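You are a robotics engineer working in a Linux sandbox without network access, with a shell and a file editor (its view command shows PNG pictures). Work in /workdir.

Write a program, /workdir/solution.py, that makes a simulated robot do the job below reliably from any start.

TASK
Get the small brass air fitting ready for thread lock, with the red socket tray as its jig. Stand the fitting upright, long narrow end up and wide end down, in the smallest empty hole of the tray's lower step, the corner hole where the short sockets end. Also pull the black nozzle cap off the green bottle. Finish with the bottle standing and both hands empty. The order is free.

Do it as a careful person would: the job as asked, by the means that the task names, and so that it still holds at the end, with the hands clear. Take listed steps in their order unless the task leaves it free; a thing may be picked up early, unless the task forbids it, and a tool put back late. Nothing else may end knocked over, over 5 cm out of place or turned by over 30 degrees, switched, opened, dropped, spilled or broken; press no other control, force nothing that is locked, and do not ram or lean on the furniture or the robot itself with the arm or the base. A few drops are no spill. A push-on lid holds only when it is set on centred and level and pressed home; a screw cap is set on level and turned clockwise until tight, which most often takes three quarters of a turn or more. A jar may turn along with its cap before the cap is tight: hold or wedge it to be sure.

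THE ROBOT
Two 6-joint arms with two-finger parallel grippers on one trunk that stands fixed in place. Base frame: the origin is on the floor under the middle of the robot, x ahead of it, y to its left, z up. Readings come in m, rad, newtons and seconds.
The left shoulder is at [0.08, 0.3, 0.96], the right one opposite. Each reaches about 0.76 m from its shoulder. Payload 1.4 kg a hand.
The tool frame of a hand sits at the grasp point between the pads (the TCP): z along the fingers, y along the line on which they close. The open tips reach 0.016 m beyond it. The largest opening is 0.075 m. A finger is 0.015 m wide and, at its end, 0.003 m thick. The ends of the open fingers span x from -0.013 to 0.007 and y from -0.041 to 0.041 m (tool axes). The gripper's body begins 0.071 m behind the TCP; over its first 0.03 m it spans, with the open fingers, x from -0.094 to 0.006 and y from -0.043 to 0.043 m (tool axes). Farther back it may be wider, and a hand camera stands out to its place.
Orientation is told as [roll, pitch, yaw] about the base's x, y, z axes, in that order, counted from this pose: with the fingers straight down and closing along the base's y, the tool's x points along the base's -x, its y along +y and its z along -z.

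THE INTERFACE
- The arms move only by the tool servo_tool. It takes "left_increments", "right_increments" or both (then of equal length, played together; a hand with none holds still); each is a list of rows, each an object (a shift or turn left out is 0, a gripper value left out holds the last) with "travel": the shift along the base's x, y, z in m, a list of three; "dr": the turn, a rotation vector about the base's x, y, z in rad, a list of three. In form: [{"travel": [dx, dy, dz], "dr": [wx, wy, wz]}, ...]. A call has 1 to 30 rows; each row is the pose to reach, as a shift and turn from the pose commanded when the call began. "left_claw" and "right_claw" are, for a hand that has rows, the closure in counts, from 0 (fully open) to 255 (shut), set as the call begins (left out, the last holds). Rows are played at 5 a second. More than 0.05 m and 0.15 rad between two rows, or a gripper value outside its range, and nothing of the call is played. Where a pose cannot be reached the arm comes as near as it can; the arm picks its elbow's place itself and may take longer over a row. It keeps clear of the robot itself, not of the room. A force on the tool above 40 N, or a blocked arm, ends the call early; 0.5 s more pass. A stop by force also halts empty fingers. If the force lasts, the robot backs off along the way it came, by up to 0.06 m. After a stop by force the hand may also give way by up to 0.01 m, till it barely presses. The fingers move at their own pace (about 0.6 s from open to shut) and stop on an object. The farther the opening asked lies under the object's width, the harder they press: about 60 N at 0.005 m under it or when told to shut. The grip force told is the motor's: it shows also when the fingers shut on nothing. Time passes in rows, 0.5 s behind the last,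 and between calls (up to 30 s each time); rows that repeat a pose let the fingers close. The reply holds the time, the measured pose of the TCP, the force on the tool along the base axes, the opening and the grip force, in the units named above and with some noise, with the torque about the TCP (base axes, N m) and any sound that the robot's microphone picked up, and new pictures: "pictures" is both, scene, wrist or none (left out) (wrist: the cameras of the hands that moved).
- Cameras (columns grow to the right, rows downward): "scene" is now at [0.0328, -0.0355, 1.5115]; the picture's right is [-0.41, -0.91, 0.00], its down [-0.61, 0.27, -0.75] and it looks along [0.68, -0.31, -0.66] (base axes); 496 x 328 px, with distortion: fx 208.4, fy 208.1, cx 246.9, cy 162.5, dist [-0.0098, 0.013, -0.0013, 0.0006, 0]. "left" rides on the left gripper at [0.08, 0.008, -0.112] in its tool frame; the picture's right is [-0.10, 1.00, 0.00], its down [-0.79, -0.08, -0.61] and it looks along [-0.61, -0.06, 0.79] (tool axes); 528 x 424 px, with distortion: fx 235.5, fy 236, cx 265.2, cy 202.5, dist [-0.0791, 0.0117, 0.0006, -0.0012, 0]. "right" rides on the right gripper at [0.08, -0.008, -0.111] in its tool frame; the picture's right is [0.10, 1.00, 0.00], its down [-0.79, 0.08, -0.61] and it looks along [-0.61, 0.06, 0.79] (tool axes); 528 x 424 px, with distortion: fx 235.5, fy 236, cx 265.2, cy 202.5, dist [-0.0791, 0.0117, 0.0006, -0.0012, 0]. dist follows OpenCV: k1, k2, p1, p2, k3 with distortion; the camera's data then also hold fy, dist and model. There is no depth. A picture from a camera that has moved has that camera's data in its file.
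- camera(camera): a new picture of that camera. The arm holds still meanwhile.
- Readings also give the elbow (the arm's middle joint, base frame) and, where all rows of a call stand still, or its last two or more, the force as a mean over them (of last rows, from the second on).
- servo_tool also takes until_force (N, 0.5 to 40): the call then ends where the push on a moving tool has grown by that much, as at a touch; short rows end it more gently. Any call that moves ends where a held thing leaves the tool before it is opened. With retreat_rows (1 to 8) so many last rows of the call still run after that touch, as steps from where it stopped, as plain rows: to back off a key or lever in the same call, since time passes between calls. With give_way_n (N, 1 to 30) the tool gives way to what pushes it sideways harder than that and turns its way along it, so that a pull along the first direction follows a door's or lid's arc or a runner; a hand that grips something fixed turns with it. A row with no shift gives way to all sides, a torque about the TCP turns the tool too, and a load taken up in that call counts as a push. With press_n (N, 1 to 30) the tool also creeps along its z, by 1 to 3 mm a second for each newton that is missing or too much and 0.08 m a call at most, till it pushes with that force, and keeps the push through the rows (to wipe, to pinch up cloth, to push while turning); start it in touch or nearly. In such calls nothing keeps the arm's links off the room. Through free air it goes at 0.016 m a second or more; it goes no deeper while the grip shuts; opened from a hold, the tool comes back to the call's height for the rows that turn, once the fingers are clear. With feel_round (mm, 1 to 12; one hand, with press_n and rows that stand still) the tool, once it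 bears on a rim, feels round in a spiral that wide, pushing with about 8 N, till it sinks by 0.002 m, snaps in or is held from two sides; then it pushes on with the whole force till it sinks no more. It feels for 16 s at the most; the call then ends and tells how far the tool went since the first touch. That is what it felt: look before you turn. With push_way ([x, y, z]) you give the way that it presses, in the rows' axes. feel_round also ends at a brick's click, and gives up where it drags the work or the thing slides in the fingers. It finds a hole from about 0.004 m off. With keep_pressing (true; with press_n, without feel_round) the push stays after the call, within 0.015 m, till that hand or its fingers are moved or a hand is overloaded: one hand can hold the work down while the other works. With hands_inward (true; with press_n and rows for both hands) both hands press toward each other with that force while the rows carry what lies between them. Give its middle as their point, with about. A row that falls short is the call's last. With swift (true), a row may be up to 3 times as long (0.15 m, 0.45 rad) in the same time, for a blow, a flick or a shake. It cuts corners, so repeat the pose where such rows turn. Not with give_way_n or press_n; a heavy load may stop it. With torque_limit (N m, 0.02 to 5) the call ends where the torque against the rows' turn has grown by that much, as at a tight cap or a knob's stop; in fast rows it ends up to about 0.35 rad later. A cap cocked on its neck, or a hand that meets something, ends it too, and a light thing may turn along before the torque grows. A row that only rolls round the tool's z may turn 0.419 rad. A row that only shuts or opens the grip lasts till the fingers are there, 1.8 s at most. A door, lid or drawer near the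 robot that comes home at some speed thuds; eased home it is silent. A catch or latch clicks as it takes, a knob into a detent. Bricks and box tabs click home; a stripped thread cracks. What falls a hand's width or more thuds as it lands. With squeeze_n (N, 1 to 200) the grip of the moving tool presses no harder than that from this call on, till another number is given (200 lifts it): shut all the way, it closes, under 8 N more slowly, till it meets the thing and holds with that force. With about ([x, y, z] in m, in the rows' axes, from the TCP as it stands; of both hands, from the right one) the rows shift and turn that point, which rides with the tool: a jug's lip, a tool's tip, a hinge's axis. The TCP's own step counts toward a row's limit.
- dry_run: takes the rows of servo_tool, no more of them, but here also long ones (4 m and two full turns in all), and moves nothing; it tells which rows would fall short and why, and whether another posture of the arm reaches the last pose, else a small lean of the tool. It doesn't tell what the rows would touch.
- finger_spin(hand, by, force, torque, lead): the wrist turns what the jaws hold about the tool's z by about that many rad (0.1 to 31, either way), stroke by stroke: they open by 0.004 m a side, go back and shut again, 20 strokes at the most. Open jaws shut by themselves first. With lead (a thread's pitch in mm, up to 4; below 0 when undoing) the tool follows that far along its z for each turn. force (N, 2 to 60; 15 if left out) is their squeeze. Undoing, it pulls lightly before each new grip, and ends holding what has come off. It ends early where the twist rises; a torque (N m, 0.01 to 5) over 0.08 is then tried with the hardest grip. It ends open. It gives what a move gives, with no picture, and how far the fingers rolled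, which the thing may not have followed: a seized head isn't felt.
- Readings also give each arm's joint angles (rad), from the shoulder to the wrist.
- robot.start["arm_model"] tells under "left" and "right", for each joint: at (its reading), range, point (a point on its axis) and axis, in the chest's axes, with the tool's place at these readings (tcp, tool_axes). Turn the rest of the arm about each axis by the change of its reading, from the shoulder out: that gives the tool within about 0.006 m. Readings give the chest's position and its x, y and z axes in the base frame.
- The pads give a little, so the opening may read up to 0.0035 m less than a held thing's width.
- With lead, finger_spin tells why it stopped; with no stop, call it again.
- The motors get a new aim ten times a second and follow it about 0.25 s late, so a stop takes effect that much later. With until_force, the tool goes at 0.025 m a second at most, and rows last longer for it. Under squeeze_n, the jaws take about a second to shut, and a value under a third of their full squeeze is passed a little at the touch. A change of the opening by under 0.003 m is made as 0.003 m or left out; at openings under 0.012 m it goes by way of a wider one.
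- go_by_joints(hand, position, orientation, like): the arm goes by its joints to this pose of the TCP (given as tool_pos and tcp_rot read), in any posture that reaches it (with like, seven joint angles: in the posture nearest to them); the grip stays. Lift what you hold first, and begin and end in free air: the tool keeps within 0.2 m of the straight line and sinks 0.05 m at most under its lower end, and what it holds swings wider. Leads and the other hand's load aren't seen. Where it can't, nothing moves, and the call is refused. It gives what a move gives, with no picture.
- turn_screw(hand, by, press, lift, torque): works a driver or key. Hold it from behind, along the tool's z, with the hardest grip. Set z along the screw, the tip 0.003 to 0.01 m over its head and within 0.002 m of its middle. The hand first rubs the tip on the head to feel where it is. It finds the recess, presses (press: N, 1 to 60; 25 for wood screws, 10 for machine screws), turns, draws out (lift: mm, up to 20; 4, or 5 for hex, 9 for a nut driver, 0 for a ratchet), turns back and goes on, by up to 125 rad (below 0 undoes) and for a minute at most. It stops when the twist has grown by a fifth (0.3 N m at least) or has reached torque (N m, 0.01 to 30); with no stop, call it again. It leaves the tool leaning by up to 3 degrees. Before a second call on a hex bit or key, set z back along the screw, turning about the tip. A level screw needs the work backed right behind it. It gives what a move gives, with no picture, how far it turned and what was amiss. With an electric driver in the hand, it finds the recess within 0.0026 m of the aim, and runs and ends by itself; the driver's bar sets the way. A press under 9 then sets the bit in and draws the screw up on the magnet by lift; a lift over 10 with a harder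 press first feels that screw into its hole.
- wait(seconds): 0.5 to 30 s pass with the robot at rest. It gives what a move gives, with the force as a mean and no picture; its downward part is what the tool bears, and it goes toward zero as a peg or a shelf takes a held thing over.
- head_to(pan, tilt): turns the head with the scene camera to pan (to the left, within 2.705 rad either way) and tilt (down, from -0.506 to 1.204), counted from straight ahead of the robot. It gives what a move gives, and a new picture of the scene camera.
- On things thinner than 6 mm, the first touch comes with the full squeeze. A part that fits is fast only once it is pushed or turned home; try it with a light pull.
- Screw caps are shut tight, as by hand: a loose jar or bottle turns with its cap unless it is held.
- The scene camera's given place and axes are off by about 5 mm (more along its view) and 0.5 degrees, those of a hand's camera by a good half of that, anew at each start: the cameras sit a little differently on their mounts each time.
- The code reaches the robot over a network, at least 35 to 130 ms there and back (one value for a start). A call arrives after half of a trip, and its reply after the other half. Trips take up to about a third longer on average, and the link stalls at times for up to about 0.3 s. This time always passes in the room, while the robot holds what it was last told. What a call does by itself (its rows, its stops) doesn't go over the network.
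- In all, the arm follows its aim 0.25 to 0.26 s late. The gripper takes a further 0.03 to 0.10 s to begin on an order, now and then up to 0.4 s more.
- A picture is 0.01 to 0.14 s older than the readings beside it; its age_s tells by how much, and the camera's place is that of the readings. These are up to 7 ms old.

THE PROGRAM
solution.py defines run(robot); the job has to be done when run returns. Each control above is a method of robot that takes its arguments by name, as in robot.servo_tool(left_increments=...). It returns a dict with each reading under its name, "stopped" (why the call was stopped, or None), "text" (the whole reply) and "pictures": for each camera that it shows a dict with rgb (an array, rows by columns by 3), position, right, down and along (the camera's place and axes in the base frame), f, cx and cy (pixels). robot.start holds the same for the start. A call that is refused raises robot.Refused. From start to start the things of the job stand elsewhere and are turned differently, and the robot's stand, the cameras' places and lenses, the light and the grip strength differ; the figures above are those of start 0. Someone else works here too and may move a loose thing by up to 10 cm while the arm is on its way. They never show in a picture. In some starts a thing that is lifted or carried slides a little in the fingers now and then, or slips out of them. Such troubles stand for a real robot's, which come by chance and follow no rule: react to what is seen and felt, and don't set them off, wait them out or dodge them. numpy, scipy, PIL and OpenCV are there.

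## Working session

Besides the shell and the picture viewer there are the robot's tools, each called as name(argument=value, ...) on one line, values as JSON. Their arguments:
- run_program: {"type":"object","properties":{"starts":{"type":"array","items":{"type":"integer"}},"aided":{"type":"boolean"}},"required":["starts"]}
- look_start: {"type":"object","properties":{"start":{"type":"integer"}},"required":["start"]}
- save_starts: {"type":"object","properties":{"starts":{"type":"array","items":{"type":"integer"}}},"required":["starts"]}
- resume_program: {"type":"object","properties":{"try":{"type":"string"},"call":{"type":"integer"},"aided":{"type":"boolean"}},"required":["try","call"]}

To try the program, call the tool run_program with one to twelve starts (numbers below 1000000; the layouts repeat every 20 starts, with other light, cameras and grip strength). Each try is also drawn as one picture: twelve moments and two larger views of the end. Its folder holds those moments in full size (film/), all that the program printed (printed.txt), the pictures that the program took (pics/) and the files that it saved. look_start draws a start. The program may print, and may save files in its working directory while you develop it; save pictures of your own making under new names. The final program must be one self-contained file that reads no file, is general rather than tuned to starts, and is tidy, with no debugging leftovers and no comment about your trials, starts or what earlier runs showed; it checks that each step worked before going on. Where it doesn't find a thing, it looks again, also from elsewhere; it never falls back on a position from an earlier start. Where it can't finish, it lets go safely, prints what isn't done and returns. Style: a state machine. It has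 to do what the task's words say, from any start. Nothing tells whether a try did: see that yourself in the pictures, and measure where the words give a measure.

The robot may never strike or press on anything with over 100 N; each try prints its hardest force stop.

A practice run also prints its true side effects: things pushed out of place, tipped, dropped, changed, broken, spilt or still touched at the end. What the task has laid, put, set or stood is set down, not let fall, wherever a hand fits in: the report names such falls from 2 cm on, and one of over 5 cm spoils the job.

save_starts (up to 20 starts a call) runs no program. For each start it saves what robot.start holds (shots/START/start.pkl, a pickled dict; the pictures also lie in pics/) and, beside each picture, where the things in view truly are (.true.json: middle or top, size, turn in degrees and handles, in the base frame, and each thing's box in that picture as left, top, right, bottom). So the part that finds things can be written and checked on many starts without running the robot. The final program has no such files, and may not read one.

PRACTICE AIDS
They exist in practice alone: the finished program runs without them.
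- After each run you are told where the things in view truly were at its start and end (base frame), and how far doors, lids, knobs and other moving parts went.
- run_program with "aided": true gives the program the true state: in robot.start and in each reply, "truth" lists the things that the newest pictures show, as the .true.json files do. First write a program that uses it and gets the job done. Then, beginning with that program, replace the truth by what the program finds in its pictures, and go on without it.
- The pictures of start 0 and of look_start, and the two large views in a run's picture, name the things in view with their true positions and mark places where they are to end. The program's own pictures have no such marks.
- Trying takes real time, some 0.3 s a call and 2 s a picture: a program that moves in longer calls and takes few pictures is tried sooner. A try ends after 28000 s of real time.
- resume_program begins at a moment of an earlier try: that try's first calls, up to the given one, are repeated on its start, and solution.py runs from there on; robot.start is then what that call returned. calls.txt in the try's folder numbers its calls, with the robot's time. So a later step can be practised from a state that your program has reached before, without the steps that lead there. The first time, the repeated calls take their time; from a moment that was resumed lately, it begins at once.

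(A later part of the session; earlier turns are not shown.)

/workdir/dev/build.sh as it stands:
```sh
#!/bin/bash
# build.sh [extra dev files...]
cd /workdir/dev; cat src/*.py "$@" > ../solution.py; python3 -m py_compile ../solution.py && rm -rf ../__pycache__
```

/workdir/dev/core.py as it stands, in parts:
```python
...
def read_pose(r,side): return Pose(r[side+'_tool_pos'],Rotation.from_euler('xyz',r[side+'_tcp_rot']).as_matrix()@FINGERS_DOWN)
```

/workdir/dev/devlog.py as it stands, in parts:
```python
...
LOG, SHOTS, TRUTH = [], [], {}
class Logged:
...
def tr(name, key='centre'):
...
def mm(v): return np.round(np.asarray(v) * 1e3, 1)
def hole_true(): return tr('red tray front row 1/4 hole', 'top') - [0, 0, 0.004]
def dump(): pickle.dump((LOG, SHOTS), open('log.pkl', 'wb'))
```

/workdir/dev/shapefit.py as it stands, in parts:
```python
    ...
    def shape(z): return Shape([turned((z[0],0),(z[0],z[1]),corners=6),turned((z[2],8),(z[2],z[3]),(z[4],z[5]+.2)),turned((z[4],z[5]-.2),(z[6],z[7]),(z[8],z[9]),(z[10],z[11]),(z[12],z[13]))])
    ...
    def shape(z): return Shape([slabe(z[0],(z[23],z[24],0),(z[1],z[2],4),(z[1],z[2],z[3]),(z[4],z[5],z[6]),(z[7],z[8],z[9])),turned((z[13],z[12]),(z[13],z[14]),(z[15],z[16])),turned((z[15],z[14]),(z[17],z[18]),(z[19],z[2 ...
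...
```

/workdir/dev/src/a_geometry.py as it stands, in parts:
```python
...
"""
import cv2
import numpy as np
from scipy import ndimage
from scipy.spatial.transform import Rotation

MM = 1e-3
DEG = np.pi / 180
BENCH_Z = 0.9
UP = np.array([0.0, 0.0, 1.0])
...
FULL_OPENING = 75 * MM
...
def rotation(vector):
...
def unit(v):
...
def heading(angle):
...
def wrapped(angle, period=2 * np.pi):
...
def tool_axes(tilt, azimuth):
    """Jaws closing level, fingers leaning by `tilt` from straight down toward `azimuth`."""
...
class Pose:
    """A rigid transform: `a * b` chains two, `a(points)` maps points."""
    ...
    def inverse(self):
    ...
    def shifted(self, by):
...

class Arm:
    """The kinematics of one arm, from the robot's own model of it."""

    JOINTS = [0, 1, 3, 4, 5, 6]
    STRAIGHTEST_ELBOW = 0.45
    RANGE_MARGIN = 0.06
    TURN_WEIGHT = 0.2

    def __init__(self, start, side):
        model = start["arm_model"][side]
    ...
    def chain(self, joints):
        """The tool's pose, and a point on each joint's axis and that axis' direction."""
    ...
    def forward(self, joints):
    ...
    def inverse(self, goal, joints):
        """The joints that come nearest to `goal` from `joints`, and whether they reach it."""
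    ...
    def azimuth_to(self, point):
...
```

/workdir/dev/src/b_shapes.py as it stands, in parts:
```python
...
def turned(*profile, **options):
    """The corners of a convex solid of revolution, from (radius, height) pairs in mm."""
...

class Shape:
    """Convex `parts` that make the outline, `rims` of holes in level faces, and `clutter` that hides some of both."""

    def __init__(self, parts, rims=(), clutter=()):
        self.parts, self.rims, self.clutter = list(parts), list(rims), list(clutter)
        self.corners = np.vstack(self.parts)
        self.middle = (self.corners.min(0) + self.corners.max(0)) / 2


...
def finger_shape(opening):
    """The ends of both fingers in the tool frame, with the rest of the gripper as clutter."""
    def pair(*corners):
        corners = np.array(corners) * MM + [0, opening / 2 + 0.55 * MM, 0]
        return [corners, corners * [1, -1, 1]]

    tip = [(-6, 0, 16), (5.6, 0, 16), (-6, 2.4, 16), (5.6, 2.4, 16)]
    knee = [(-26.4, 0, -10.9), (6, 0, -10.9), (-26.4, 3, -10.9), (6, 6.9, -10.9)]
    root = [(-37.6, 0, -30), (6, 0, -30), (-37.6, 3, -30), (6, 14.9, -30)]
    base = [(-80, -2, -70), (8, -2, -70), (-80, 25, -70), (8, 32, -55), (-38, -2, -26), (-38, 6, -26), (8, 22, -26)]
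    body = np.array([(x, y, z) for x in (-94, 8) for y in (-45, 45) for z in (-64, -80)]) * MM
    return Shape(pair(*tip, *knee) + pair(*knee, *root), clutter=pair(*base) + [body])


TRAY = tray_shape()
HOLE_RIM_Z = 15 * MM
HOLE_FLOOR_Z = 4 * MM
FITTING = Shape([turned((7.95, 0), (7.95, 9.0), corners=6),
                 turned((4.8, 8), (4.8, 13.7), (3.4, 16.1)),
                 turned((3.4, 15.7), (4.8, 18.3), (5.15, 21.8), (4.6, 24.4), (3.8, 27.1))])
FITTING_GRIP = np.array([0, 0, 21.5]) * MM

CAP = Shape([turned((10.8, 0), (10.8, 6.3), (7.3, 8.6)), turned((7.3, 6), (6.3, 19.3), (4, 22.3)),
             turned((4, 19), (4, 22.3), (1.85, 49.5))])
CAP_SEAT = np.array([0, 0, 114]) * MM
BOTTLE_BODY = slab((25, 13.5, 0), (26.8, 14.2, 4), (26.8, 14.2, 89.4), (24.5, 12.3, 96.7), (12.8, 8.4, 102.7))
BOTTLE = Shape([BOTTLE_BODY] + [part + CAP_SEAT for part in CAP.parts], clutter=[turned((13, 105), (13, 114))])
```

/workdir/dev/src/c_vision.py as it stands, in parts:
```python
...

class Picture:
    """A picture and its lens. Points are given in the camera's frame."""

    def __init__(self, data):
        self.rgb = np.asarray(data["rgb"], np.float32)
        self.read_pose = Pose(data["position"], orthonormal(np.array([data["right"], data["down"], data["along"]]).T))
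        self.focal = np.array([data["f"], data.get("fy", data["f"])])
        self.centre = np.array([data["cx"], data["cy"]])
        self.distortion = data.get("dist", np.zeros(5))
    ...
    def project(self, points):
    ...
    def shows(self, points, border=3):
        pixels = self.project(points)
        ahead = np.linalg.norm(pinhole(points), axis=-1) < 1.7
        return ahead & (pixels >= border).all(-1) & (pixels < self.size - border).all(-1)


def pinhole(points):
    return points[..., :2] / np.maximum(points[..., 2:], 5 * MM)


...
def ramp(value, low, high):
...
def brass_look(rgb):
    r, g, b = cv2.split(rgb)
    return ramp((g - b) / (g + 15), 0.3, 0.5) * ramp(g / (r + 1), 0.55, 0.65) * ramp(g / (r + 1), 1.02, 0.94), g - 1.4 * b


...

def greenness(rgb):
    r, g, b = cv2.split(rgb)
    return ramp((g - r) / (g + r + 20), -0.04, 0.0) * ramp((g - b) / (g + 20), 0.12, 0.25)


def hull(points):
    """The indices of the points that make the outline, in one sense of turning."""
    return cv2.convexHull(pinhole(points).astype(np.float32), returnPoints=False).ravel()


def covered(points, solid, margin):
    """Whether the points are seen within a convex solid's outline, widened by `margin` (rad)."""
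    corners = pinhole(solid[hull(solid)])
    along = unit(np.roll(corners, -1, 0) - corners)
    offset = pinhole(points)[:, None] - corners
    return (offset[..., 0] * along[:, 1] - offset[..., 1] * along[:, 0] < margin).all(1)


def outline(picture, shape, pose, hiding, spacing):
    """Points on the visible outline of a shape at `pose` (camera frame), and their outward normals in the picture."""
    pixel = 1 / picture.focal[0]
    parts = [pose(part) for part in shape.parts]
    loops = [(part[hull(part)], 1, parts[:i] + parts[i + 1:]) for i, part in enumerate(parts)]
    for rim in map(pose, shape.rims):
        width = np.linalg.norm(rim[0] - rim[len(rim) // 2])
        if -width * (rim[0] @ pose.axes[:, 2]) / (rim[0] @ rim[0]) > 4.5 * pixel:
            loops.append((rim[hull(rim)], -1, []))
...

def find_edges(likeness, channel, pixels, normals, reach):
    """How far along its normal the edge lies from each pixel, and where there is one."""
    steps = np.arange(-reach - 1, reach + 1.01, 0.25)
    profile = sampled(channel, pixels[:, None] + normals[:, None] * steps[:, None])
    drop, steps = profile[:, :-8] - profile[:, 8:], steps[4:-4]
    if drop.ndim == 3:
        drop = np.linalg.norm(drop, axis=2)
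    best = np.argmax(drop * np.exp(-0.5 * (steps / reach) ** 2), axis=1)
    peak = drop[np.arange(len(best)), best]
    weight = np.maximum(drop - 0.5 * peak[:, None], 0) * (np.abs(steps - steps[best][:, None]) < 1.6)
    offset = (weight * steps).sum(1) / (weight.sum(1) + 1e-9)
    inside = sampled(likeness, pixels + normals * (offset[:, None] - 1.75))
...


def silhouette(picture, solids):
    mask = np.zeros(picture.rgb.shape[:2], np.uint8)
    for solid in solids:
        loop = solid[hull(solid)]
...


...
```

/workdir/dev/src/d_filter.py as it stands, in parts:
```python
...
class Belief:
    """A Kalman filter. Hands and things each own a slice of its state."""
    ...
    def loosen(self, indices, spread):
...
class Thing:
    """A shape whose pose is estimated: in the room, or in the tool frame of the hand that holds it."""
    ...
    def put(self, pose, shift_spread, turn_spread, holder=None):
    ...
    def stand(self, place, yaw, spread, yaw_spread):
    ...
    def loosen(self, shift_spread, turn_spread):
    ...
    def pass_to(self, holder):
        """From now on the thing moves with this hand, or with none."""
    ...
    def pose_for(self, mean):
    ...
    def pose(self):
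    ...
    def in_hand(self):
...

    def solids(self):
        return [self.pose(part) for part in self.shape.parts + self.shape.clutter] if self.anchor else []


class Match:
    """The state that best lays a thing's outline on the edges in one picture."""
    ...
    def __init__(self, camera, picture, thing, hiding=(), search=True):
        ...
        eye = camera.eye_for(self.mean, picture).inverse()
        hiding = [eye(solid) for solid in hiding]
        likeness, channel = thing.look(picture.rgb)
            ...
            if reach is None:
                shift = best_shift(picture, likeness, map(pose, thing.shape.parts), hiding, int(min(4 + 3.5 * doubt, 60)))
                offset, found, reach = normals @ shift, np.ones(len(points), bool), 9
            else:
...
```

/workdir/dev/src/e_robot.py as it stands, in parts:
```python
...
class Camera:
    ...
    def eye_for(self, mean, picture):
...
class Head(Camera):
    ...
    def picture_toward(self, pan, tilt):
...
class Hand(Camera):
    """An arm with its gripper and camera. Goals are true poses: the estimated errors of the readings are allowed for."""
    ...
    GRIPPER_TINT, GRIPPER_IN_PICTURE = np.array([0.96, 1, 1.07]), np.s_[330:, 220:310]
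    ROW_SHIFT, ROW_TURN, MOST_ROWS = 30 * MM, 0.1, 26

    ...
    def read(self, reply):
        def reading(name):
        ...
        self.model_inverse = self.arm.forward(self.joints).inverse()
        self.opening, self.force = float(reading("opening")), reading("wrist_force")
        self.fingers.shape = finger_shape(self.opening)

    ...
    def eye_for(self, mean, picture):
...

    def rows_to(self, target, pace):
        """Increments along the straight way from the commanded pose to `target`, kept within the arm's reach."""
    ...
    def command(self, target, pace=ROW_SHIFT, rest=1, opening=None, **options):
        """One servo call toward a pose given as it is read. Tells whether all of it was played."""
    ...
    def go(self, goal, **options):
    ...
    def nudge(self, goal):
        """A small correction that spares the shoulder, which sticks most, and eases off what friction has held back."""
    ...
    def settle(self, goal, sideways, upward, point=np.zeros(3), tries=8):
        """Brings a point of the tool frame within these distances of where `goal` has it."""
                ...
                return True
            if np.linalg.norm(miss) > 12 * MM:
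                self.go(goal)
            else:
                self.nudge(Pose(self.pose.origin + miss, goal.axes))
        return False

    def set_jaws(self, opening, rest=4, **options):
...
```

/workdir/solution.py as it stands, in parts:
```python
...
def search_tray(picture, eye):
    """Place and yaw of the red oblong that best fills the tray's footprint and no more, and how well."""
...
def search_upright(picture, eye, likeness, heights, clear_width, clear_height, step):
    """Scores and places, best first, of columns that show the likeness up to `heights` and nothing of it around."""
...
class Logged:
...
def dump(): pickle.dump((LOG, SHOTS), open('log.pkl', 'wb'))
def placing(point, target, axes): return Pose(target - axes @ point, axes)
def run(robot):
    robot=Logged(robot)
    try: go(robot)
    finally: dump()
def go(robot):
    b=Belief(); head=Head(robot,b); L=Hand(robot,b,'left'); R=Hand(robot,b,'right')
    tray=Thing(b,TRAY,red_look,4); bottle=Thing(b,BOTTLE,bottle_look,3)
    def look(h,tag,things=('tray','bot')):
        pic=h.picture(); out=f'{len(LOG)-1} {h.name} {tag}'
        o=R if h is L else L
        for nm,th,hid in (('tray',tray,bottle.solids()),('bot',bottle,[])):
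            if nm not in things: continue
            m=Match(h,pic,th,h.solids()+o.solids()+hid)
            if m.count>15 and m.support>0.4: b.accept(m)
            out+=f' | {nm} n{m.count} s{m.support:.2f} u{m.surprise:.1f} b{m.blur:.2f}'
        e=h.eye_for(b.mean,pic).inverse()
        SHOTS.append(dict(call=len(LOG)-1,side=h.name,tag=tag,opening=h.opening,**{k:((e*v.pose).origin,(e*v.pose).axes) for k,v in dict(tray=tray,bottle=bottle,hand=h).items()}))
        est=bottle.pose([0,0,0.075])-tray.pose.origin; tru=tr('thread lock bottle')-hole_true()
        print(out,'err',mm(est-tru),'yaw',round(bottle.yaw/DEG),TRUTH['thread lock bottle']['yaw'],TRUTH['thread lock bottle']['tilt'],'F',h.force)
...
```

View /workdir/pics/m.png

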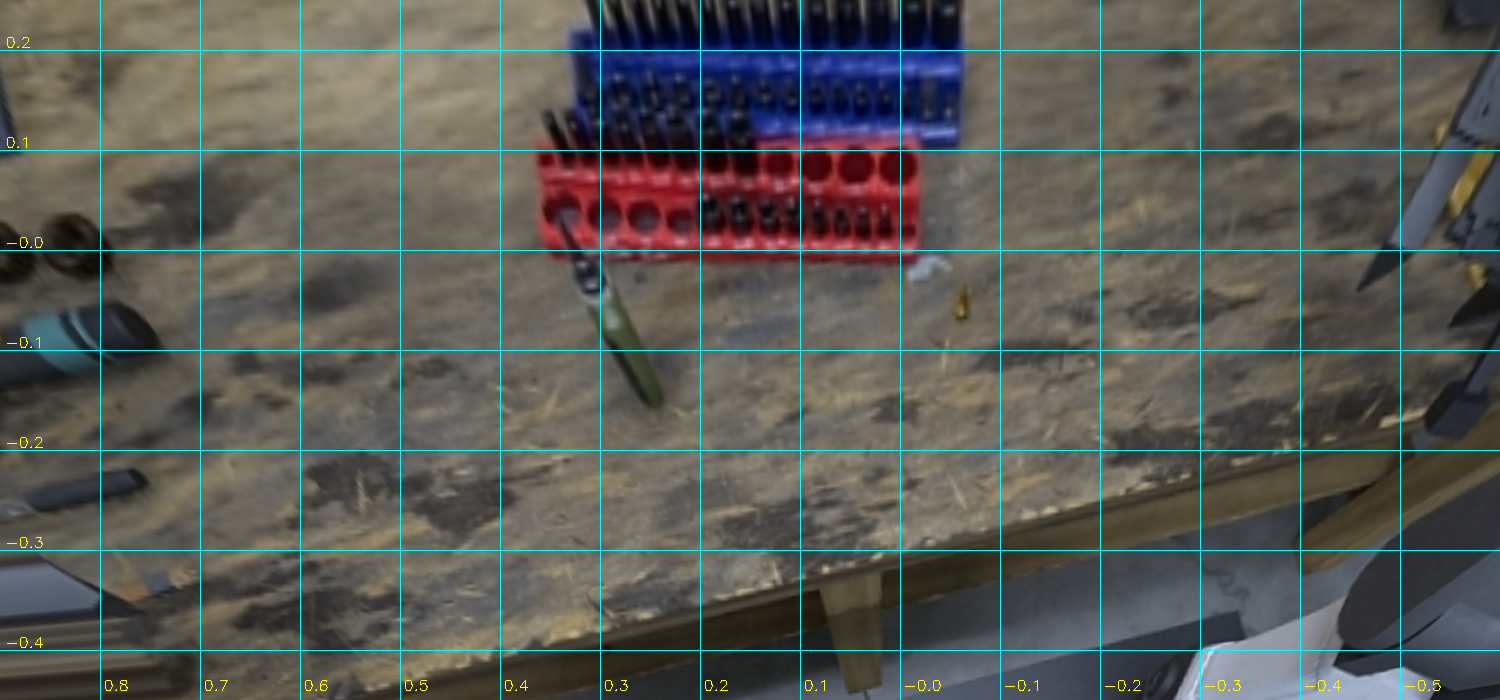

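```bash
cd /workdir/dev; cp -r src src_v0; python3 - <<'E'
import re
def sub(f,a,b,n=1):
    s=open(f).read(); assert a in s,(f,a); open(f,'w').write(s.replace(a,b) if n==0 else s.replace(a,b,n))
A='src/a_geometry.py'
sub(A,'import cv2\n','from collections import Counter\nfrom enum import Enum, auto\n\nimport cv2\n')
sub(A,'from scipy.spatial.transform','from scipy.spatial import ConvexHull\nfrom scipy.spatial.transform')
sub(A,'''class Arm:
''','''def placing(point, target, axes):
    """The pose with these axes that has its `point` at `target`."""
    return Pose(target - axes @ point, axes)


def skin(solids):
    """Points spread over the faces of convex solids."""
    weights = np.array([(a, b, 6 - a - b) for a in range(7) for b in range(7 - a)]) / 6
    return np.vstack([weights @ solid[face] for solid in solids for face in ConvexHull(solid).simplices])


def clearance(points, solids):
    """About how far the points stay from the nearest of some convex solids."""
    faces = [ConvexHull(solid).equations for solid in solids]
    return min([(points @ planes[:, :3].T + planes[:, 3]).max(1).min() for planes in faces], default=np.inf)


class Arm:
''')
B='src/b_shapes.py'
sub(B,'''class Shape:''','''def box(xs, ys, zs):
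    return np.array([(x, y, z) for x in xs for y in ys for z in zs]) * MM


class Shape:''')
sub(B,'''    base = [(-80, -2, -70), (8, -2, -70), (-80, 25, -70), (8, 32, -55), (-38, -2, -26), (-38, 6, -26), (8, 22, -26)]
    body = np.array([(x, y, z) for x in (-94, 8) for y in (-45, 45) for z in (-64, -80)]) * MM
    return Shape(pair(*tip, *knee) + pair(*knee, *root), clutter=pair(*base) + [body])

''','''    heel = [(-38, -2, -26), (-38, 6, -26), (8, -2, -26), (8, 22, -26), (-55, -2, -47), (-55, 14, -47), (8, 32, -55)]
    base = [(x, y, z) for x in (-88, 8) for y in (-2, 26) for z in (-47, -70)]
    body = box((-94, 8), (-45, 45), (-64, -100))
    return Shape(pair(*tip, *knee) + pair(*knee, *root), clutter=pair(*heel) + pair(*base) + [body])


WRIST = [box((-76, -12), (-32, 32), (-100, -200)), box((-150, -80), (-32, 32), (-125, -200)),
         box((0, 102), (-22, 22), (-104, -132))]
''')
sub(B,'''FITTING_GRIP =''','''FITTING_HEAD = Shape(FITTING.parts[2:], clutter=[turned((4.8, 8), (4.8, 13.7))])
FITTING_GRIP =''')
C='src/c_vision.py'
sub(C,'''    return ramp((g - b) / (g + 15), 0.3, 0.5) * ramp(g / (r + 1), 0.55, 0.65) * ramp(g / (r + 1), 1.02, 0.94), g - 1.4 * b
''','''    return ramp((g - b) / (g + 15), 0.3, 0.5) * ramp(g / (r + 1), 1.02, 0.94), g - 1.4 * b
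''')
sub(C,'''def greenness(rgb):''','''def brassiness(rgb):
    """Plain brass, without the orange where it mirrors the tray."""
    r, g, _ = cv2.split(rgb)
    return brass_look(rgb)[0] * ramp(g / (r + 1), 0.55, 0.65)


def greenness(rgb):''')
sub(C,'''def hull(points):
    """The indices of the points that make the outline, in one sense of turning."""
    return cv2.convexHull(pinhole(points).astype(np.float32), returnPoints=False).ravel()
''','''def contour(solid):
    """The corners that make the outline of what lies ahead of the camera of a convex solid, in one sense of turning."""
    ahead, behind = solid[solid[:, 2] >= NEAREST], solid[solid[:, 2] < NEAREST]
    if len(ahead) == 0:
        return ahead
    share = (ahead[:, None, 2] - NEAREST) / (ahead[:, None, 2] - behind[:, 2])
    cuts = ahead[:, None] + share[..., None] * (behind - ahead[:, None])
    corners = np.vstack([ahead, cuts.reshape(-1, 3)])
    return corners[cv2.convexHull(pinhole(corners).astype(np.float32), returnPoints=False).ravel()]
''')
sub(C,'''def pinhole(points):
    return points[..., :2] / np.maximum(points[..., 2:], 5 * MM)''','''def pinhole(points):
    return points[..., :2] / np.maximum(points[..., 2:], NEAREST)''')
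sub(C,'''class Picture:''','''NEAREST = 10 * MM


class Picture:''')
sub(C,'''        ahead = np.linalg.norm(pinhole(points), axis=-1) < 1.7''','''        ahead = (points[..., 2] > NEAREST) & (np.linalg.norm(pinhole(points), axis=-1) < 1.7)''')
sub(C,'''def covered(points, solid, margin):
    """Whether the points are seen within a convex solid's outline, widened by `margin` (rad)."""
    corners = pinhole(solid[hull(solid)])
''','''def contours(solids):
    return [loop for loop in map(contour, solids) if len(loop) > 2]


def covered(points, loop, margin):
    """Whether the points are seen within a contour, widened by `margin` (rad)."""
    corners = pinhole(loop)
''')
s=open(C).read()
a=s.index('def outline('); b=s.index('def find_edges(')
s=s[:a]+'''def marks_along(loop, spacing):
    """Points on a contour that are seen `spacing` (rad) apart, and its direction at each."""
    loop = np.vstack([loop, loop[:1]])
    reach = np.r_[0, np.cumsum(np.linalg.norm(np.diff(pinhole(loop), axis=0), axis=1))]
    marks = np.arange(spacing / 2, reach[-1], spacing)
    side = np.searchsorted(reach, marks) - 1
    share = (marks - reach[side]) / (reach[side + 1] - reach[side])
    near, far = loop[side], loop[side + 1]
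    share = share * near[:, 2] / (share * near[:, 2] + (1 - share) * far[:, 2])
    return near + share[:, None] * (far - near), unit(far - near)


def outline(picture, shape, pose, hiding, spacing):
    """Points on the visible outline of a shape at `pose` (camera frame), and their outward normals in the picture."""
    pixel = 1 / picture.focal[0]
    parts = contours(map(pose, shape.parts))
    open_rims = [rim for rim in map(pose, shape.rims)
                 if np.linalg.norm(np.ptp(rim, axis=0)) * (rim[0] @ pose.axes[:, 2]) < -6.4 * pixel * (rim[0] @ rim[0])]
    loops = [(part, 1, parts[:i] + parts[i + 1:]) for i, part in enumerate(parts)]
    loops += [(rim, -1, []) for rim in contours(open_rims)]
    points, tangents = np.zeros((0, 3)), np.zeros((0, 3))
    for loop, sense, others in loops:
        marks, directions = marks_along(loop, spacing * pixel)
        keep = picture.shows(marks)
        for other in others:
            keep &= ~covered(marks, other, -0.05 * pixel)
        points, tangents = np.vstack([points, marks[keep]]), np.vstack([tangents, sense * directions[keep]])
    for loop in contours(map(pose, shape.clutter)) + hiding:
        keep = ~covered(points, loop, 1.5 * pixel)
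        points, tangents = points[keep], tangents[keep]
    along = unit(picture.project(points + 0.1 * MM * tangents) - picture.project(points))
    return points, along[:, ::-1] * [1, -1]


'''+s[b:]
a=s.index('def silhouette(')
s=s[:a]+'''def silhouette(picture, loops):
    mask = np.zeros(picture.rgb.shape[:2], np.uint8)
    for loop in loops:
        fine = np.linspace(loop, np.roll(loop, -1, 0), 8, endpoint=False, axis=1).reshape(-1, 3)
        cv2.fillPoly(mask, [np.int32(picture.project(fine) * 16)], 1, shift=4)
    return mask.astype(np.float32)


def best_shift(picture, likeness, loops, hiding, reach):
    """The shift in pixels that lays the contours' silhouette best over the likeness."""
    mask = silhouette(picture, loops)
    surround = cv2.dilate(mask, np.ones((11, 11))) - mask
    template = mask - 0.7 * surround
    seen = (likeness - 0.3) * (1 - silhouette(picture, hiding))
    score = cv2.matchTemplate(np.pad(seen, reach), template, cv2.TM_CCORR)
    return np.array(np.unravel_index(score.argmax(), score.shape))[::-1] - reach


'''
open(C,'w').write(s)
D='src/d_filter.py'
sub(D,'hiding = [eye(solid) for solid in hiding]','hiding = contours(map(eye, hiding))')
sub(D,'''                shift = best_shift(picture, likeness, map(pose, thing.shape.parts), hiding, int(min(4 + 3.5 * doubt, 60)))
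''','''                loops = contours(map(pose, thing.shape.parts))
                shift = best_shift(picture, likeness, loops, hiding, int(min(4 + 3.5 * doubt, 60)))
''')
sub(D,'''    def solids(self):
        return [self.pose(part) for part in self.shape.parts + self.shape.clutter] if self.anchor else []
''','''    def forget(self):
        self.anchor, self.holder = None, None

    def solids(self):
        return list(map(self.pose, self.shape.parts + self.shape.clutter)) if self.anchor else []

    def bulk(self):
        """One convex solid around all of it."""
        return [np.vstack(self.solids())] if self.anchor else []
''')
F='src/e_robot.py'
sub(F,'''
    def solids(self):
        return []
''','')
sub(F,'''    def solids(self):
        return self.fingers.solids()
''','''    def solids(self):
        return self.fingers.solids() + list(map(self.pose, WRIST))
''')
sub(F,'''        self.opening, self.force = float(reading("opening")), reading("wrist_force")
''','''        self.opening, self.reply = float(reading("opening")), reply
''')
sub(F,'''    def rows_to(self''','''    def reaches(self, goal, least_elbow=0.6):
        joints, reached = self.arm.inverse(goal, self.arm.rest)
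        return reached and joints[2] > least_elbow

    def rows_to(self''')
sub(F,'''            if np.linalg.norm(miss) > 12 * MM:
                self.go(goal)
            else:
                self.nudge(Pose(self.pose.origin + miss, goal.axes))
        return False
''','''            self.nudge(Pose(self.pose.origin + miss * min(1, 8 * MM / np.linalg.norm(miss)), goal.axes))
        return False

    def lean(self, force):
        """Adds to the push on what the hand bears on, by leading each soft joint as far as its share takes."""
        tool, points, directions = self.arm.chain(self.joints)
        lead = np.cross(directions, tool.origin - points) @ force / self.STIFFNESS
        self.command(self.arm.forward(self.arm.inverse(self.commanded, self.joints)[0] + lead), rest=0)

    def relax(self):
        self.command(self.read_pose, pace=15 * MM)
''')
sub(F,'''    ROW_SHIFT, ROW_TURN''','''    STIFFNESS = np.array([80, 80, 80, 12, 12, 12])
    ROW_SHIFT, ROW_TURN''')
E
cat > src/g_scene.py <<'E'
class Scene:
    """The cameras, the things, and what is known of where they are."""

    HEAD_VIEWS = [(-0.15, 0.85), (0.2, 0.9), (-0.45, 0.9)]
    HAND_VIEWS = [(0.42, 0.25), (0.45, 0.05)]
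    CLEAR_Z = BENCH_Z + 0.19

    def __init__(self, robot):
        self.belief = belief = Belief()
        self.head = Head(robot, belief)
        self.left, self.right = self.hands = Hand(robot, belief, "left"), Hand(robot, belief, "right")
        self.tray = Thing(belief, TRAY, red_look, 4)
        self.fitting = Thing(belief, FITTING, brass_look, 1.5, FITTING_GRIP)
        self.bottle = Thing(belief, BOTTLE, bottle_look, 3)
        self.cap = Thing(belief, CAP, bottle_look, 1.5, CAP_GRIP)
        self.parked = {}

    def other(self, hand):
        return self.left if hand is self.right else self.right

    def outward(self, hand):
        return 1 if hand is self.left else -1

    def rise(self, hand):
        """Draws the hand back along its fingers, and up over everything on the bench."""
        if hand.pose.origin[2] < self.CLEAR_Z - 20 * MM:
            hand.shift(-60 * MM * hand.pose.axes[:, 2], pace=12 * MM, rest=0)
            azimuth = np.arctan2(*hand.pose.axes[1::-1, 1]) - 90 * DEG
            hand.go(Pose(np.r_[hand.pose.origin[:2], self.CLEAR_Z], tool_axes(45 * DEG, azimuth)), rest=0)

    def park(self, *hands):
        for hand in hands or self.hands:
            side = self.outward(hand)
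            spot = Pose([0.31, 0.51 * side, self.CLEAR_Z], tool_axes(38 * DEG, side * 35 * DEG))
            if np.linalg.norm(hand.pose.origin - spot.origin) > 50 * MM:
                self.rise(hand)
                hand.go(spot, opening=FULL_OPENING)

    def match(self, camera, picture, thing):
        hiding = [solid for hand in self.hands for solid in (hand.fingers if hand is camera else hand).solids()]
        if thing is self.tray:
            hiding += self.fitting.solids() + self.bottle.solids() + self.cap.solids()
        return Match(camera, picture, thing, hiding)

    def accept(self, match, least_support=0.45):
        good = match.count > 12 and match.support > least_support and match.surprise < 6
        if good:
            self.belief.accept(match)
        return good

    def picture(self, hand):
        """A picture from a hand. The tray in it tells where the hand truly is."""
        picture = hand.picture()
        if self.tray.anchor:
            self.accept(self.match(hand, picture, self.tray))
        return picture

    def sees(self, hand, thing, least_support=0.45):
        """Whether the hand's camera shows the thing about where it is thought to be."""
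        return self.accept(self.match(hand, self.picture(hand), thing), least_support)

    def sees_held(self, thing):
        """Whether the thing is still between the fingers. It may have slid there."""
        hand = thing.holder
        picture = self.picture(hand)
        thing.loosen(0.15 * MM, 0.5 * DEG)
        if hand.opening < 2 * MM:
            return False
        if not self.accept(self.match(hand, picture, thing), 0.7):
            thing.loosen(np.array([2, 0.2, 2]) * MM, np.array([1, 8, 1]) * DEG)
            self.accept(self.match(hand, picture, thing))
        return True

    def views(self):
        """Pictures of the bench, first from the head and then from the hands."""
        self.park()
        for pan, tilt in self.HEAD_VIEWS:
            yield self.head, self.head.picture_toward(pan, tilt)
        for x, y in self.HAND_VIEWS:
            for hand in self.hands[::-1]:
                place = np.array([x, y * self.outward(hand), self.CLEAR_Z + 30 * MM])
                hand.go(Pose(place, tool_axes(40 * DEG, hand.arm.azimuth_to(place))), rest=2)
                yield hand, hand.picture()
                self.park(hand)

    def search(self, spot, skip=0):
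        """Goes through the views, but for the first `skip`, till `spot` finds its thing in one."""
        for number, (camera, picture) in enumerate(self.views()):
            if self.spot_tray(camera, picture) and number >= skip and spot(camera, picture):
                return True
        return False

    def spot_tray(self, camera, picture):
        if self.tray.anchor:
            self.accept(self.match(camera, picture, self.tray))
            return True
        score, place, yaw = search_tray(picture, camera.eye_for(self.belief.mean, picture))
        self.tray.stand(place, yaw, 20 * MM, 4 * DEG)
        if not (score > 0.45 and self.accept(self.match(camera, picture, self.tray), 0.35)):
            self.tray.forget()
            return False
        self.spot_bottle(camera, picture)
        return True

    def spot_fitting(self, camera, picture):
        """From the head the fitting is too small for its outline to be matched, so its colour has to do."""
        eye = camera.eye_for(self.belief.mean, picture)
        heights = np.arange(3, 24, 5) * MM
        for score, place in search_upright(picture, eye, brassiness(picture.rgb), heights, 16 * MM, 45 * MM, 2.5 * MM)[:3]:
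            self.fitting.stand(place, 0, 12 * MM, 20 * DEG)
            if score > 0.4 and (camera is self.head or self.accept(self.match(camera, picture, self.fitting), 0.75)):
                return True
        self.fitting.forget()
        return False

    def spot_bottle(self, camera, picture):
        eye = camera.eye_for(self.belief.mean, picture)
        heights = np.arange(10, 91, 20) * MM
        for score, place in search_upright(picture, eye, greenness(picture.rgb), heights, 45 * MM, 0.19, 5 * MM)[:3]:
            if score > 0.25 and self.turn_bottle(camera, picture, place + 12 * MM * unit(place - eye.origin[:2])):
                return True
        self.bottle.forget()
        return False

    def turn_bottle(self, camera, picture, place):
        """Matches the flat bottle near a place, however it is turned."""
        def match_at(yaw):
            self.bottle.stand(place, yaw, 15 * MM, 20 * DEG)
            return self.match(camera, picture, self.bottle)

        return self.accept(match_at(max(np.arange(0, 180, 30) * DEG, key=lambda yaw: match_at(yaw).support)))

    def approaches(self, hand, poses_at, opening, obstacles, preferred):
        """The azimuths from which a hand reaches some poses, each with a cost that grows as room gets tight."""
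        fingers = finger_shape(opening)
        points = skin(fingers.parts + fingers.clutter + WRIST)
        costs = {}
        for turn in np.arange(-56, 57, 7) * DEG:
            poses = poses_at(preferred + turn)
            if all(map(hand.reaches, poses)):
                room = clearance(np.vstack([pose(points) for pose in poses]), obstacles)
                costs[preferred + turn] = turn ** 2 + (max(30 * MM - room, 0) / (15 * MM)) ** 2
        return costs

    def best_approach(self, hand, poses_at, opening, obstacles, preferred):
        costs = self.approaches(hand, poses_at, opening, obstacles, preferred)
        return min(costs, key=costs.get, default=preferred)


E
cat > src/h_job.py <<'E'
# ---------------------------------------------------------------- the job

class State(Enum):
    FIND_FITTING = auto()
    REACH_FITTING = auto()
    GRIP_FITTING = auto()
    CARRY_FITTING = auto()
    INSERT_FITTING = auto()
    RELEASE_FITTING = auto()
    CHECK_FITTING = auto()
    FIND_BOTTLE = auto()
    PLAN_HANDS = auto()
    HOLD_BOTTLE = auto()
    NIP_CAP = auto()
    PULL_CAP = auto()
    SET_CAP_DOWN = auto()
    RELEASE_BOTTLE = auto()
    CHECK_BOTTLE = auto()
    DONE = auto()


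class Job(Scene):
    """The state machine. Each state is the method of its name, which returns the next state."""

    MOST_VISITS = 6
    PINCH = np.array([-1, 0, 10.5]) * MM
    PINCH_OPENING = 30 * MM
    NIP = np.array([-1, 0, 8]) * MM
    NIP_OPENING, NIP_TILT = 23 * MM, 50 * DEG
    HOLD_Z, HOLD_TILT, HOLD_SHORT = 80 * MM, 74 * DEG, 3 * MM

    def __init__(self, robot):
        super().__init__(robot)
        self.visits = Counter()
        self.open_goals = {"fitting": "the fitting does not stand in the hole", "cap": "the cap is not off the bottle",
                           "bottle": "the bottle was not seen standing"}
        self.tilt = self.pick_azimuth = self.place_azimuth = None
        self.holder = self.puller = self.hold_azimuth = self.pull_azimuth = None

    def run(self):
        state = State.FIND_FITTING
        while state is not State.DONE:
            self.visits[state] += 1
            state = getattr(self, state.name.lower())() if self.visits[state] <= self.MOST_VISITS else self.give_up(state)
        self.park()
        print("Not done: " + "; ".join(self.open_goals.values()) + "." if self.open_goals else "Done.")

    def give_up(self, state):
        self.park()
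        return State.FIND_BOTTLE if state.value < State.FIND_BOTTLE.value else State.DONE

    def standing(self, thing, foot, axes):
        """The tool's pose, near these axes, that has the held thing upright with its foot at this point."""
        axis = axes @ thing.in_hand.axes[:, 2]
        righting = rotation(unit(np.cross(axis, UP)) * np.arccos(np.clip(axis @ UP, -1, 1)))
        return placing(thing.in_hand.origin, foot, righting @ axes)

    def set_down(self, thing, place, axes):
        """Lowers a held thing till the soft arm lightly leans it on the bench, and lets go."""
        hand = thing.holder
        hand.go(self.standing(thing, place + 12 * MM * UP, axes), pace=15 * MM)
        self.picture(hand)
        hand.go(self.standing(thing, place - 6 * MM * UP, axes), pace=3 * MM, rest=2)
        for _ in range(4):
            if thing.pose.origin[2] < BENCH_Z + 1 * MM:
                break
            hand.shift(-3 * MM * UP)
        hand.relax()
        hand.set_jaws(35 * MM)
        thing.pass_to(None)
        hand.shift(45 * MM * UP, pace=10 * MM, rest=0)

    # -------- the fitting

    def pinching(self, azimuth, tilt, above=0.0, back=0.0):
        target = self.fitting.pose(FITTING_GRIP) + above * UP - back * heading(azimuth)
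        return placing(self.PINCH, target, tool_axes(tilt, azimuth))

    def over_hole(self, height, back=0.0):
        foot = self.tray.pose.origin + height * UP - back * heading(self.place_azimuth)
        return self.standing(self.fitting, foot, tool_axes(self.tilt, self.place_azimuth))

    def find_fitting(self):
        found = self.search(self.spot_fitting, skip=max(self.visits[State.FIND_FITTING] - 3, 0))
        return State.REACH_FITTING if found else State.FIND_BOTTLE

    def reach_fitting(self):
        hand = self.right
        radial = hand.arm.azimuth_to(self.fitting.pose.origin)

        def overview(azimuth):
            return [self.pinching(azimuth, 33 * DEG, 0.11, 0.06)]

        azimuth = self.best_approach(hand, overview, FULL_OPENING, self.bottle.bulk(), radial)
        hand.go(*overview(azimuth), rest=2)
        picture = self.picture(hand)
        if not self.accept(self.match(hand, picture, self.fitting), 0.7):
            return State.REACH_FITTING if self.spot_fitting(hand, picture) else State.FIND_FITTING
        self.plan_fitting(radial)
        for above, tilt in ((60 * MM, self.tilt - 8 * DEG), (25 * MM, self.tilt)):
            hand.go(self.pinching(self.pick_azimuth, tilt, above), rest=2, opening=self.PINCH_OPENING)
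            if not self.sees(hand, self.fitting, 0.7):
                return State.FIND_FITTING
        return State.GRIP_FITTING

    def plan_fitting(self, radial):
        """The fitting stays upright, so one tilt has to serve at both ends: the steepest that leaves the elbow bent."""
        def at_hole(azimuth):
            return [placing(self.PINCH, self.tray.pose(50 * MM * UP), tool_axes(self.tilt, azimuth))]

        def at_fitting(azimuth):
            return [self.pinching(azimuth, self.tilt, above) for above in (0, 30 * MM)]

        hand, facing = self.right, self.tray.yaw + 20 * DEG
        for self.tilt in np.arange(35, 54) * DEG:
            if all(hand.reaches(pose, 0.75) for pose in at_hole(facing) + at_fitting(radial)):
                break
        self.pick_azimuth = self.best_approach(hand, at_fitting, self.PINCH_OPENING, self.bottle.bulk(), radial)
        self.place_azimuth = self.best_approach(hand, at_hole, 16 * MM, self.bottle.bulk(), facing)

    def grip_fitting(self):
        hand, fitting = self.right, self.fitting
        hand.go(self.pinching(self.pick_azimuth, self.tilt, 6 * MM), pace=6 * MM)
        for _ in range(4):
            hand.settle(self.pinching(self.pick_azimuth, self.tilt), 0.8 * MM, 1 * MM, self.PINCH)
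            if not self.sees(hand, fitting, 0.6):
                return State.FIND_FITTING
            if np.linalg.norm(hand.pose(self.PINCH) - fitting.pose(FITTING_GRIP)) < 1.4 * MM:
                break
        hand.set_jaws(0)
        if not 5 * MM < hand.opening < 12 * MM:
            hand.set_jaws(self.PINCH_OPENING)
            return State.FIND_FITTING
        fitting.pass_to(hand)
        fitting.loosen(np.array([0.2, 1, 0.2]) * MM, 1 * DEG)
        self.sees_held(fitting)
        hand.shift(26 * MM * UP, pace=10 * MM)
        return State.CARRY_FITTING if self.sees_held(fitting) else State.CHECK_FITTING

    def carry_fitting(self):
        for height, back, pace in ((28 * MM, 35 * MM, 15 * MM), (27 * MM, 0, 8 * MM)):
            self.right.go(self.over_hole(height, back), pace=pace)
            if not self.sees_held(self.fitting):
                return State.CHECK_FITTING
        return State.INSERT_FITTING

    def insert_fitting(self):
        hand, fitting = self.right, self.fitting

        def foot():
            return fitting.pose.origin - self.tray.pose.origin

        for _ in range(4):
            hand.settle(self.over_hole(HOLE_RIM_Z + 5 * MM), 0.5 * MM, 1.5 * MM, fitting.in_hand.origin)
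            if not self.sees_held(fitting):
                return State.CHECK_FITTING
            if np.hypot(*foot()[:2]) < 0.6 * MM:
                break
        for step in range(14):
            goal = self.over_hole(foot()[2] - 2.5 * MM)
            hand.nudge(Pose(hand.pose.origin + goal(fitting.in_hand.origin) - fitting.pose.origin, goal.axes))
            if foot()[2] < HOLE_RIM_Z - 6 * MM:
                hand.shift((HOLE_FLOOR_Z - foot()[2] - 1 * MM) * UP, pace=2 * MM)
                return State.RELEASE_FITTING
            if step % 2 and foot()[2] > HOLE_RIM_Z - 2 * MM and not self.sees_held(fitting):
                return State.CHECK_FITTING
        hand.go(self.over_hole(28 * MM), pace=5 * MM)
        return State.CARRY_FITTING

    def release_fitting(self):
        self.right.relax()
        self.right.set_jaws(17 * MM)
        self.right.shift(30 * MM * UP - 10 * MM * heading(self.place_azimuth), pace=8 * MM)
        return State.CHECK_FITTING

    def check_fitting(self):
        """Seated, only the fitting's head shows, at a known height over the hole."""
        hand, fitting = self.right, self.fitting
        fitting.forget()
        hand.shift(15 * MM * UP, opening=self.PINCH_OPENING)
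        for above, back in ((65 * MM, 10 * MM), (75 * MM, 40 * MM)):
            target = self.tray.pose(above * UP) - back * heading(self.place_azimuth)
            hand.go(placing(self.PINCH, target, tool_axes(self.tilt, self.place_azimuth)), pace=15 * MM, rest=2)
            picture = self.picture(hand)
            fitting.shape = FITTING_HEAD
            fitting.put(self.tray.pose.shifted(HOLE_FLOOR_Z * UP), np.array([1, 1, 0.7]) * MM, np.array([2, 2, 0]) * DEG)
            seated = self.accept(self.match(hand, picture, fitting), 0.6)
            fitting.shape = FITTING
            if seated:
                del self.open_goals["fitting"]
                return State.FIND_BOTTLE
            fitting.forget()
        return State.FIND_FITTING

    # -------- the bottle

    def viewing(self, azimuth):
        return Pose(self.bottle.pose.origin + 0.185 * UP - 0.14 * heading(azimuth), tool_axes(47 * DEG, azimuth))

    def holding(self, azimuth, back=0.0, above=0.0):
        place = self.bottle.pose.origin + (self.HOLD_Z + above) * UP - (self.HOLD_SHORT + back) * heading(azimuth)
        return Pose(place, tool_axes(self.HOLD_TILT, azimuth))

    def nipping(self, azimuth, back=0.0, above=0.0):
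        target = self.bottle.pose(CAP_SEAT + CAP_GRIP) + above * UP - back * heading(azimuth)
        return placing(self.NIP, target, tool_axes(self.NIP_TILT, azimuth))

    def from_the_side(self, hand):
        return hand.arm.azimuth_to(self.bottle.pose.origin) - self.outward(hand) * 20 * DEG

    def find_bottle(self):
        found = self.search(self.spot_bottle, skip=max(self.visits[State.FIND_BOTTLE] - 3, 0))
        return State.PLAN_HANDS if found else State.DONE

    def plan_hands(self):
        """Both hands have a look. Then one is to hold the bottle and the other to pull, from far enough apart."""
        self.right.go(self.viewing(self.from_the_side(self.right)), rest=2)
        if not self.turn_bottle(self.right, self.picture(self.right), self.bottle.pose.origin):
            return State.FIND_BOTTLE
        self.left.go(self.viewing(self.from_the_side(self.left)), rest=2)
        if not self.sees(self.left, self.bottle):
            return State.FIND_BOTTLE
        plans = []
        for holder, puller in (self.hands, self.hands[::-1]):
            holds = self.approaches(holder, lambda a: [self.holding(a), self.holding(a, 70 * MM, 20 * MM)], FULL_OPENING,
                                    self.tray.bulk() + self.fitting.bulk(), self.from_the_side(holder))
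            pulls = self.approaches(puller, lambda a: [self.nipping(a), self.nipping(a, 0, 50 * MM)], self.NIP_OPENING,
                                    [], self.from_the_side(puller))
            for hold, hold_cost in holds.items():
                askew = np.sin(2 * (hold - self.bottle.yaw)) ** 2
                for pull, pull_cost in pulls.items():
                    crowding = max(140 * DEG - abs(wrapped(hold - pull)), 0) / (20 * DEG)
                    plans.append((hold_cost + pull_cost + 0.4 * askew + crowding ** 2, holder, puller, hold, pull))
        if not plans:
            return State.FIND_BOTTLE
        _, self.holder, self.puller, self.hold_azimuth, self.pull_azimuth = min(plans, key=lambda plan: plan[0])
        return State.HOLD_BOTTLE

    def hold_bottle(self):
        hand, azimuth = self.holder, self.hold_azimuth
        self.puller.go(self.viewing(self.pull_azimuth), rest=2)
        if not self.sees(self.puller, self.bottle):
            return State.FIND_BOTTLE
        hand.go(self.viewing(azimuth), rest=0)
        for back, above, pace in ((90 * MM, 30 * MM, 25 * MM), (45 * MM, 8 * MM, 12 * MM)):
            hand.go(self.holding(azimuth, back, above), pace=pace, rest=2)
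            if not self.sees(hand, self.bottle):
                return State.FIND_BOTTLE
        hand.go(self.holding(azimuth, 0, 3 * MM), pace=10 * MM)
        for _ in range(2):
            hand.settle(self.holding(azimuth), 1 * MM, 2 * MM)
            if not self.sees(hand, self.bottle):
                return State.FIND_BOTTLE
        hand.set_jaws(0, rest=8, squeeze_n=30)
        self.bottle.loosen(np.array([2, 2, 0]) * MM, np.array([1, 1, 10]) * DEG)
        if hand.opening > 20 * MM and self.sees(hand, self.bottle):
            return State.NIP_CAP
        return State.RELEASE_BOTTLE

    def nip_cap(self):
        hand, azimuth = self.puller, self.pull_azimuth
        hand.go(self.nipping(azimuth, 45 * MM, 20 * MM), rest=2, opening=40 * MM)
        self.sees(hand, self.bottle)
        hand.go(self.nipping(azimuth, 22 * MM, 8 * MM), pace=8 * MM, rest=2, opening=self.NIP_OPENING)
        self.sees(hand, self.bottle)
        hand.settle(self.nipping(azimuth, 18 * MM, 5 * MM), 1.5 * MM, 3 * MM, self.NIP)
        hand.shift(self.nipping(azimuth)(self.NIP) - hand.pose(self.NIP), pace=5 * MM)
        hand.settle(self.nipping(azimuth), 1 * MM, 2 * MM, self.NIP)
        self.sees(hand, self.bottle)
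        hand.settle(self.nipping(azimuth), 1 * MM, 2 * MM, self.NIP)
        hand.set_jaws(0, squeeze_n=200)
        if 1.5 * MM < hand.opening < 16 * MM:
            return State.PULL_CAP
        hand.set_jaws(self.NIP_OPENING)
        return State.NIP_CAP

    def pull_cap(self):
        """The puller draws up bit by bit while the holder keeps the bottle down on the bench."""
        holder, puller = self.holder, self.puller
        self.cap.put(self.bottle.pose.shifted(CAP_SEAT), np.full(3, 1 * MM), np.full(3, 1 * DEG))
        self.cap.pass_to(puller)
        nipped = puller.read_pose.origin
        for _ in range(18):
            holder.lean(-1.5 * UP)
            puller.shift((nipped - puller.read_pose.origin) * [1, 1, 0] + 4 * MM * UP, rest=0)
            if puller.read_pose.origin[2] - nipped[2] > 20 * MM or "pop" in str(puller.reply.get("heard")):
                break
        holder.read(puller.reply)
        holder.relax()
        puller.command(Pose(nipped + 52 * MM * UP, puller.commanded.axes), pace=10 * MM, rest=2)
        self.picture(puller)
        self.picture(holder)
        del self.open_goals["cap"]
        self.bottle.shape = BARE_BOTTLE
        return State.SET_CAP_DOWN

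    def set_cap_down(self):
        """The cap goes on the free strip before the tray, on the puller's side of the bottle."""
        hand = self.puller
        along = self.tray.pose.inverse()(self.bottle.pose.origin)[1] + self.outward(hand) * 0.14
        place = self.tray.pose([-0.16, along, 0])

        def at_place(azimuth):
            return [self.standing(self.cap, place + z * UP, tool_axes(self.NIP_TILT, azimuth)) for z in (0, 0.16)]

        obstacles = self.bottle.bulk() + self.tray.bulk() + self.holder.solids()
        azimuth = self.best_approach(hand, at_place, 35 * MM, obstacles, hand.arm.azimuth_to(place))
        hand.shift(-50 * MM * heading(self.pull_azimuth), pace=15 * MM, rest=0)
        hand.go(at_place(azimuth)[1], pace=20 * MM)
        self.picture(hand)
        self.set_down(self.cap, place, tool_axes(self.NIP_TILT, azimuth))
        self.park(hand)
        return State.RELEASE_BOTTLE

    def release_bottle(self):
        hand = self.holder
        hand.relax()
        hand.set_jaws(FULL_OPENING)
        hand.shift(-45 * MM * heading(self.hold_azimuth) + 15 * MM * UP, pace=8 * MM)
        return State.FIND_BOTTLE if "cap" in self.open_goals else State.CHECK_BOTTLE

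    def check_bottle(self):
        if self.search(self.spot_bottle):
            del self.open_goals["bottle"]
        return State.DONE


def run(robot):
    Job(robot).run()
E
python3 - <<'E'
s=open('/workdir/dev/src/b_shapes.py').read()
s=s.replace('''CAP_SEAT =''','''CAP_GRIP = np.array([0, 0, 32]) * MM
CAP_SEAT =''')
s=s.replace('''BOTTLE = Shape([BOTTLE_BODY] + [part + CAP_SEAT for part in CAP.parts], clutter=[turned((13, 105), (13, 114))])
''','''BOTTLE_COLLAR = turned((13, 105), (13, 114))
BOTTLE = Shape([BOTTLE_BODY] + [part + CAP_SEAT for part in CAP.parts], clutter=[BOTTLE_COLLAR])
BARE_BOTTLE = Shape([BOTTLE_BODY], clutter=[BOTTLE_COLLAR, turned((7, 114), (2, 150))])

''')
open('/workdir/dev/src/b_shapes.py','w').write(s)
E
sed -i '/self.parked = {}/d' src/g_scene.py
cat > devjob.py <<'E'
import time
NAMES = ('tray', 'fitting', 'bottle', 'cap')
def rel(name): return tr(name) - hole_true()
class DevJob(Job):
    def match(s, camera, picture, thing):
        m = super().match(camera, picture, thing); m.what = (camera, picture, [n for n in NAMES if getattr(s, n) is thing][0]); return m
    def accept(s, m, least_support=0.45):
        good = super().accept(m, least_support)
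        camera, picture, name = m.what; call = len(LOG) - 1; mean = s.belief.mean
        out = f'  {call} {camera.name[0]} {name} {"ok" if good else "NO"} n{m.count} s{m.support:.2f} u{m.surprise:.1f} b{m.blur:.1f}'
        T = {'fitting': ('brass air fitting', 0.0135), 'bottle': ('thread lock bottle', 0.075), 'cap': ('nozzle cap', 0.025)}.get(name)
        th = getattr(s, name)
        if T and s.tray.anchor and T[0] in TRUTH:
            est = th.pose([0, 0, T[1]]) - s.tray.pose.origin
            out += f' est {mm(est)} err {mm(est - rel(T[0]))} tilt {np.arccos(min(1,th.pose.axes[2,2]))/DEG:.1f}/{TRUTH[T[0]].get("tilt")}'
            if name == 'bottle': out += f' dyaw {wrapped(th.yaw - TRUTH[T[0]]["yaw"] * DEG, np.pi) / DEG:.0f}'
            if th.holder: out += f' inhand {mm(th.in_hand(th.grip))} w {mm(th.holder.opening)}'
        print(out)
        use = mean if good else m.mean
        e = camera.eye_for(use, picture).inverse(); P = lambda p: ((e * p).origin, (e * p).axes)
        shot = dict(call=call, side=camera.name, tag=name + (' ok' if good else ' NO') + f' {m.support:.2f}', name=name, shapes={n: getattr(s, n).shape is FITTING_HEAD or getattr(s, n).shape is BARE_BOTTLE for n in NAMES},
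                    opening=getattr(camera, 'opening', 0), good=good, mean=mean.copy(), **{n: P(getattr(s, n).pose_for(use)) for n in NAMES if getattr(s, n).anchor})
        if camera is not s.head: shot['hand'] = P(camera.pose_for(use))
        SHOTS.append(shot)
        return good
def traced(name):
    def state(s):
        print(f'{name.upper()} call {len(LOG)} t {LOG[-1][2].get("t")} cpu {time.process_time():.0f}')
        nxt = getattr(Job, name)(s)
        if name == 'reach_fitting' and s.tilt: print(f'  plan tilt {s.tilt/DEG:.0f} pick {s.pick_azimuth/DEG:.0f} place {s.place_azimuth/DEG:.0f}')
        if name == 'plan_hands' and s.holder: print(f'  plan holder {s.holder.name} {s.hold_azimuth/DEG:.0f} pull {s.pull_azimuth/DEG:.0f} yaw {s.bottle.yaw/DEG%180:.0f}')
        return nxt
    return state
for _st in State:
    if _st is not State.DONE: setattr(DevJob, _st.name.lower(), traced(_st.name.lower()))
def run(robot):
    import io, sys, traceback
    robot = Logged(robot); real = sys.stdout; sys.stdout = buf = io.StringIO()
    try: DevJob(robot).run()
    except Exception: print(traceback.format_exc())
    finally:
        sys.stdout = real; open('trace.txt', 'w').write(buf.getvalue())
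        for n, kw, r in LOG:
            for p in (r.get('pictures') or {}).values(): p['rgb'] = np.asarray(p['rgb'], np.uint8)
        dump()
        lines = buf.getvalue().splitlines()
        print(' '.join(l.split()[0][:4] + l.split()[0].split('_')[-1][:1].lower() for l in lines if ' call ' in l and l[0].isupper()), '|', lines[-1] if not lines[-1] == '' else lines[-2])
E
./build.sh devlog.py devjob.py; wc -l ../solution.py
```

```text
1333 ../solution.py
```

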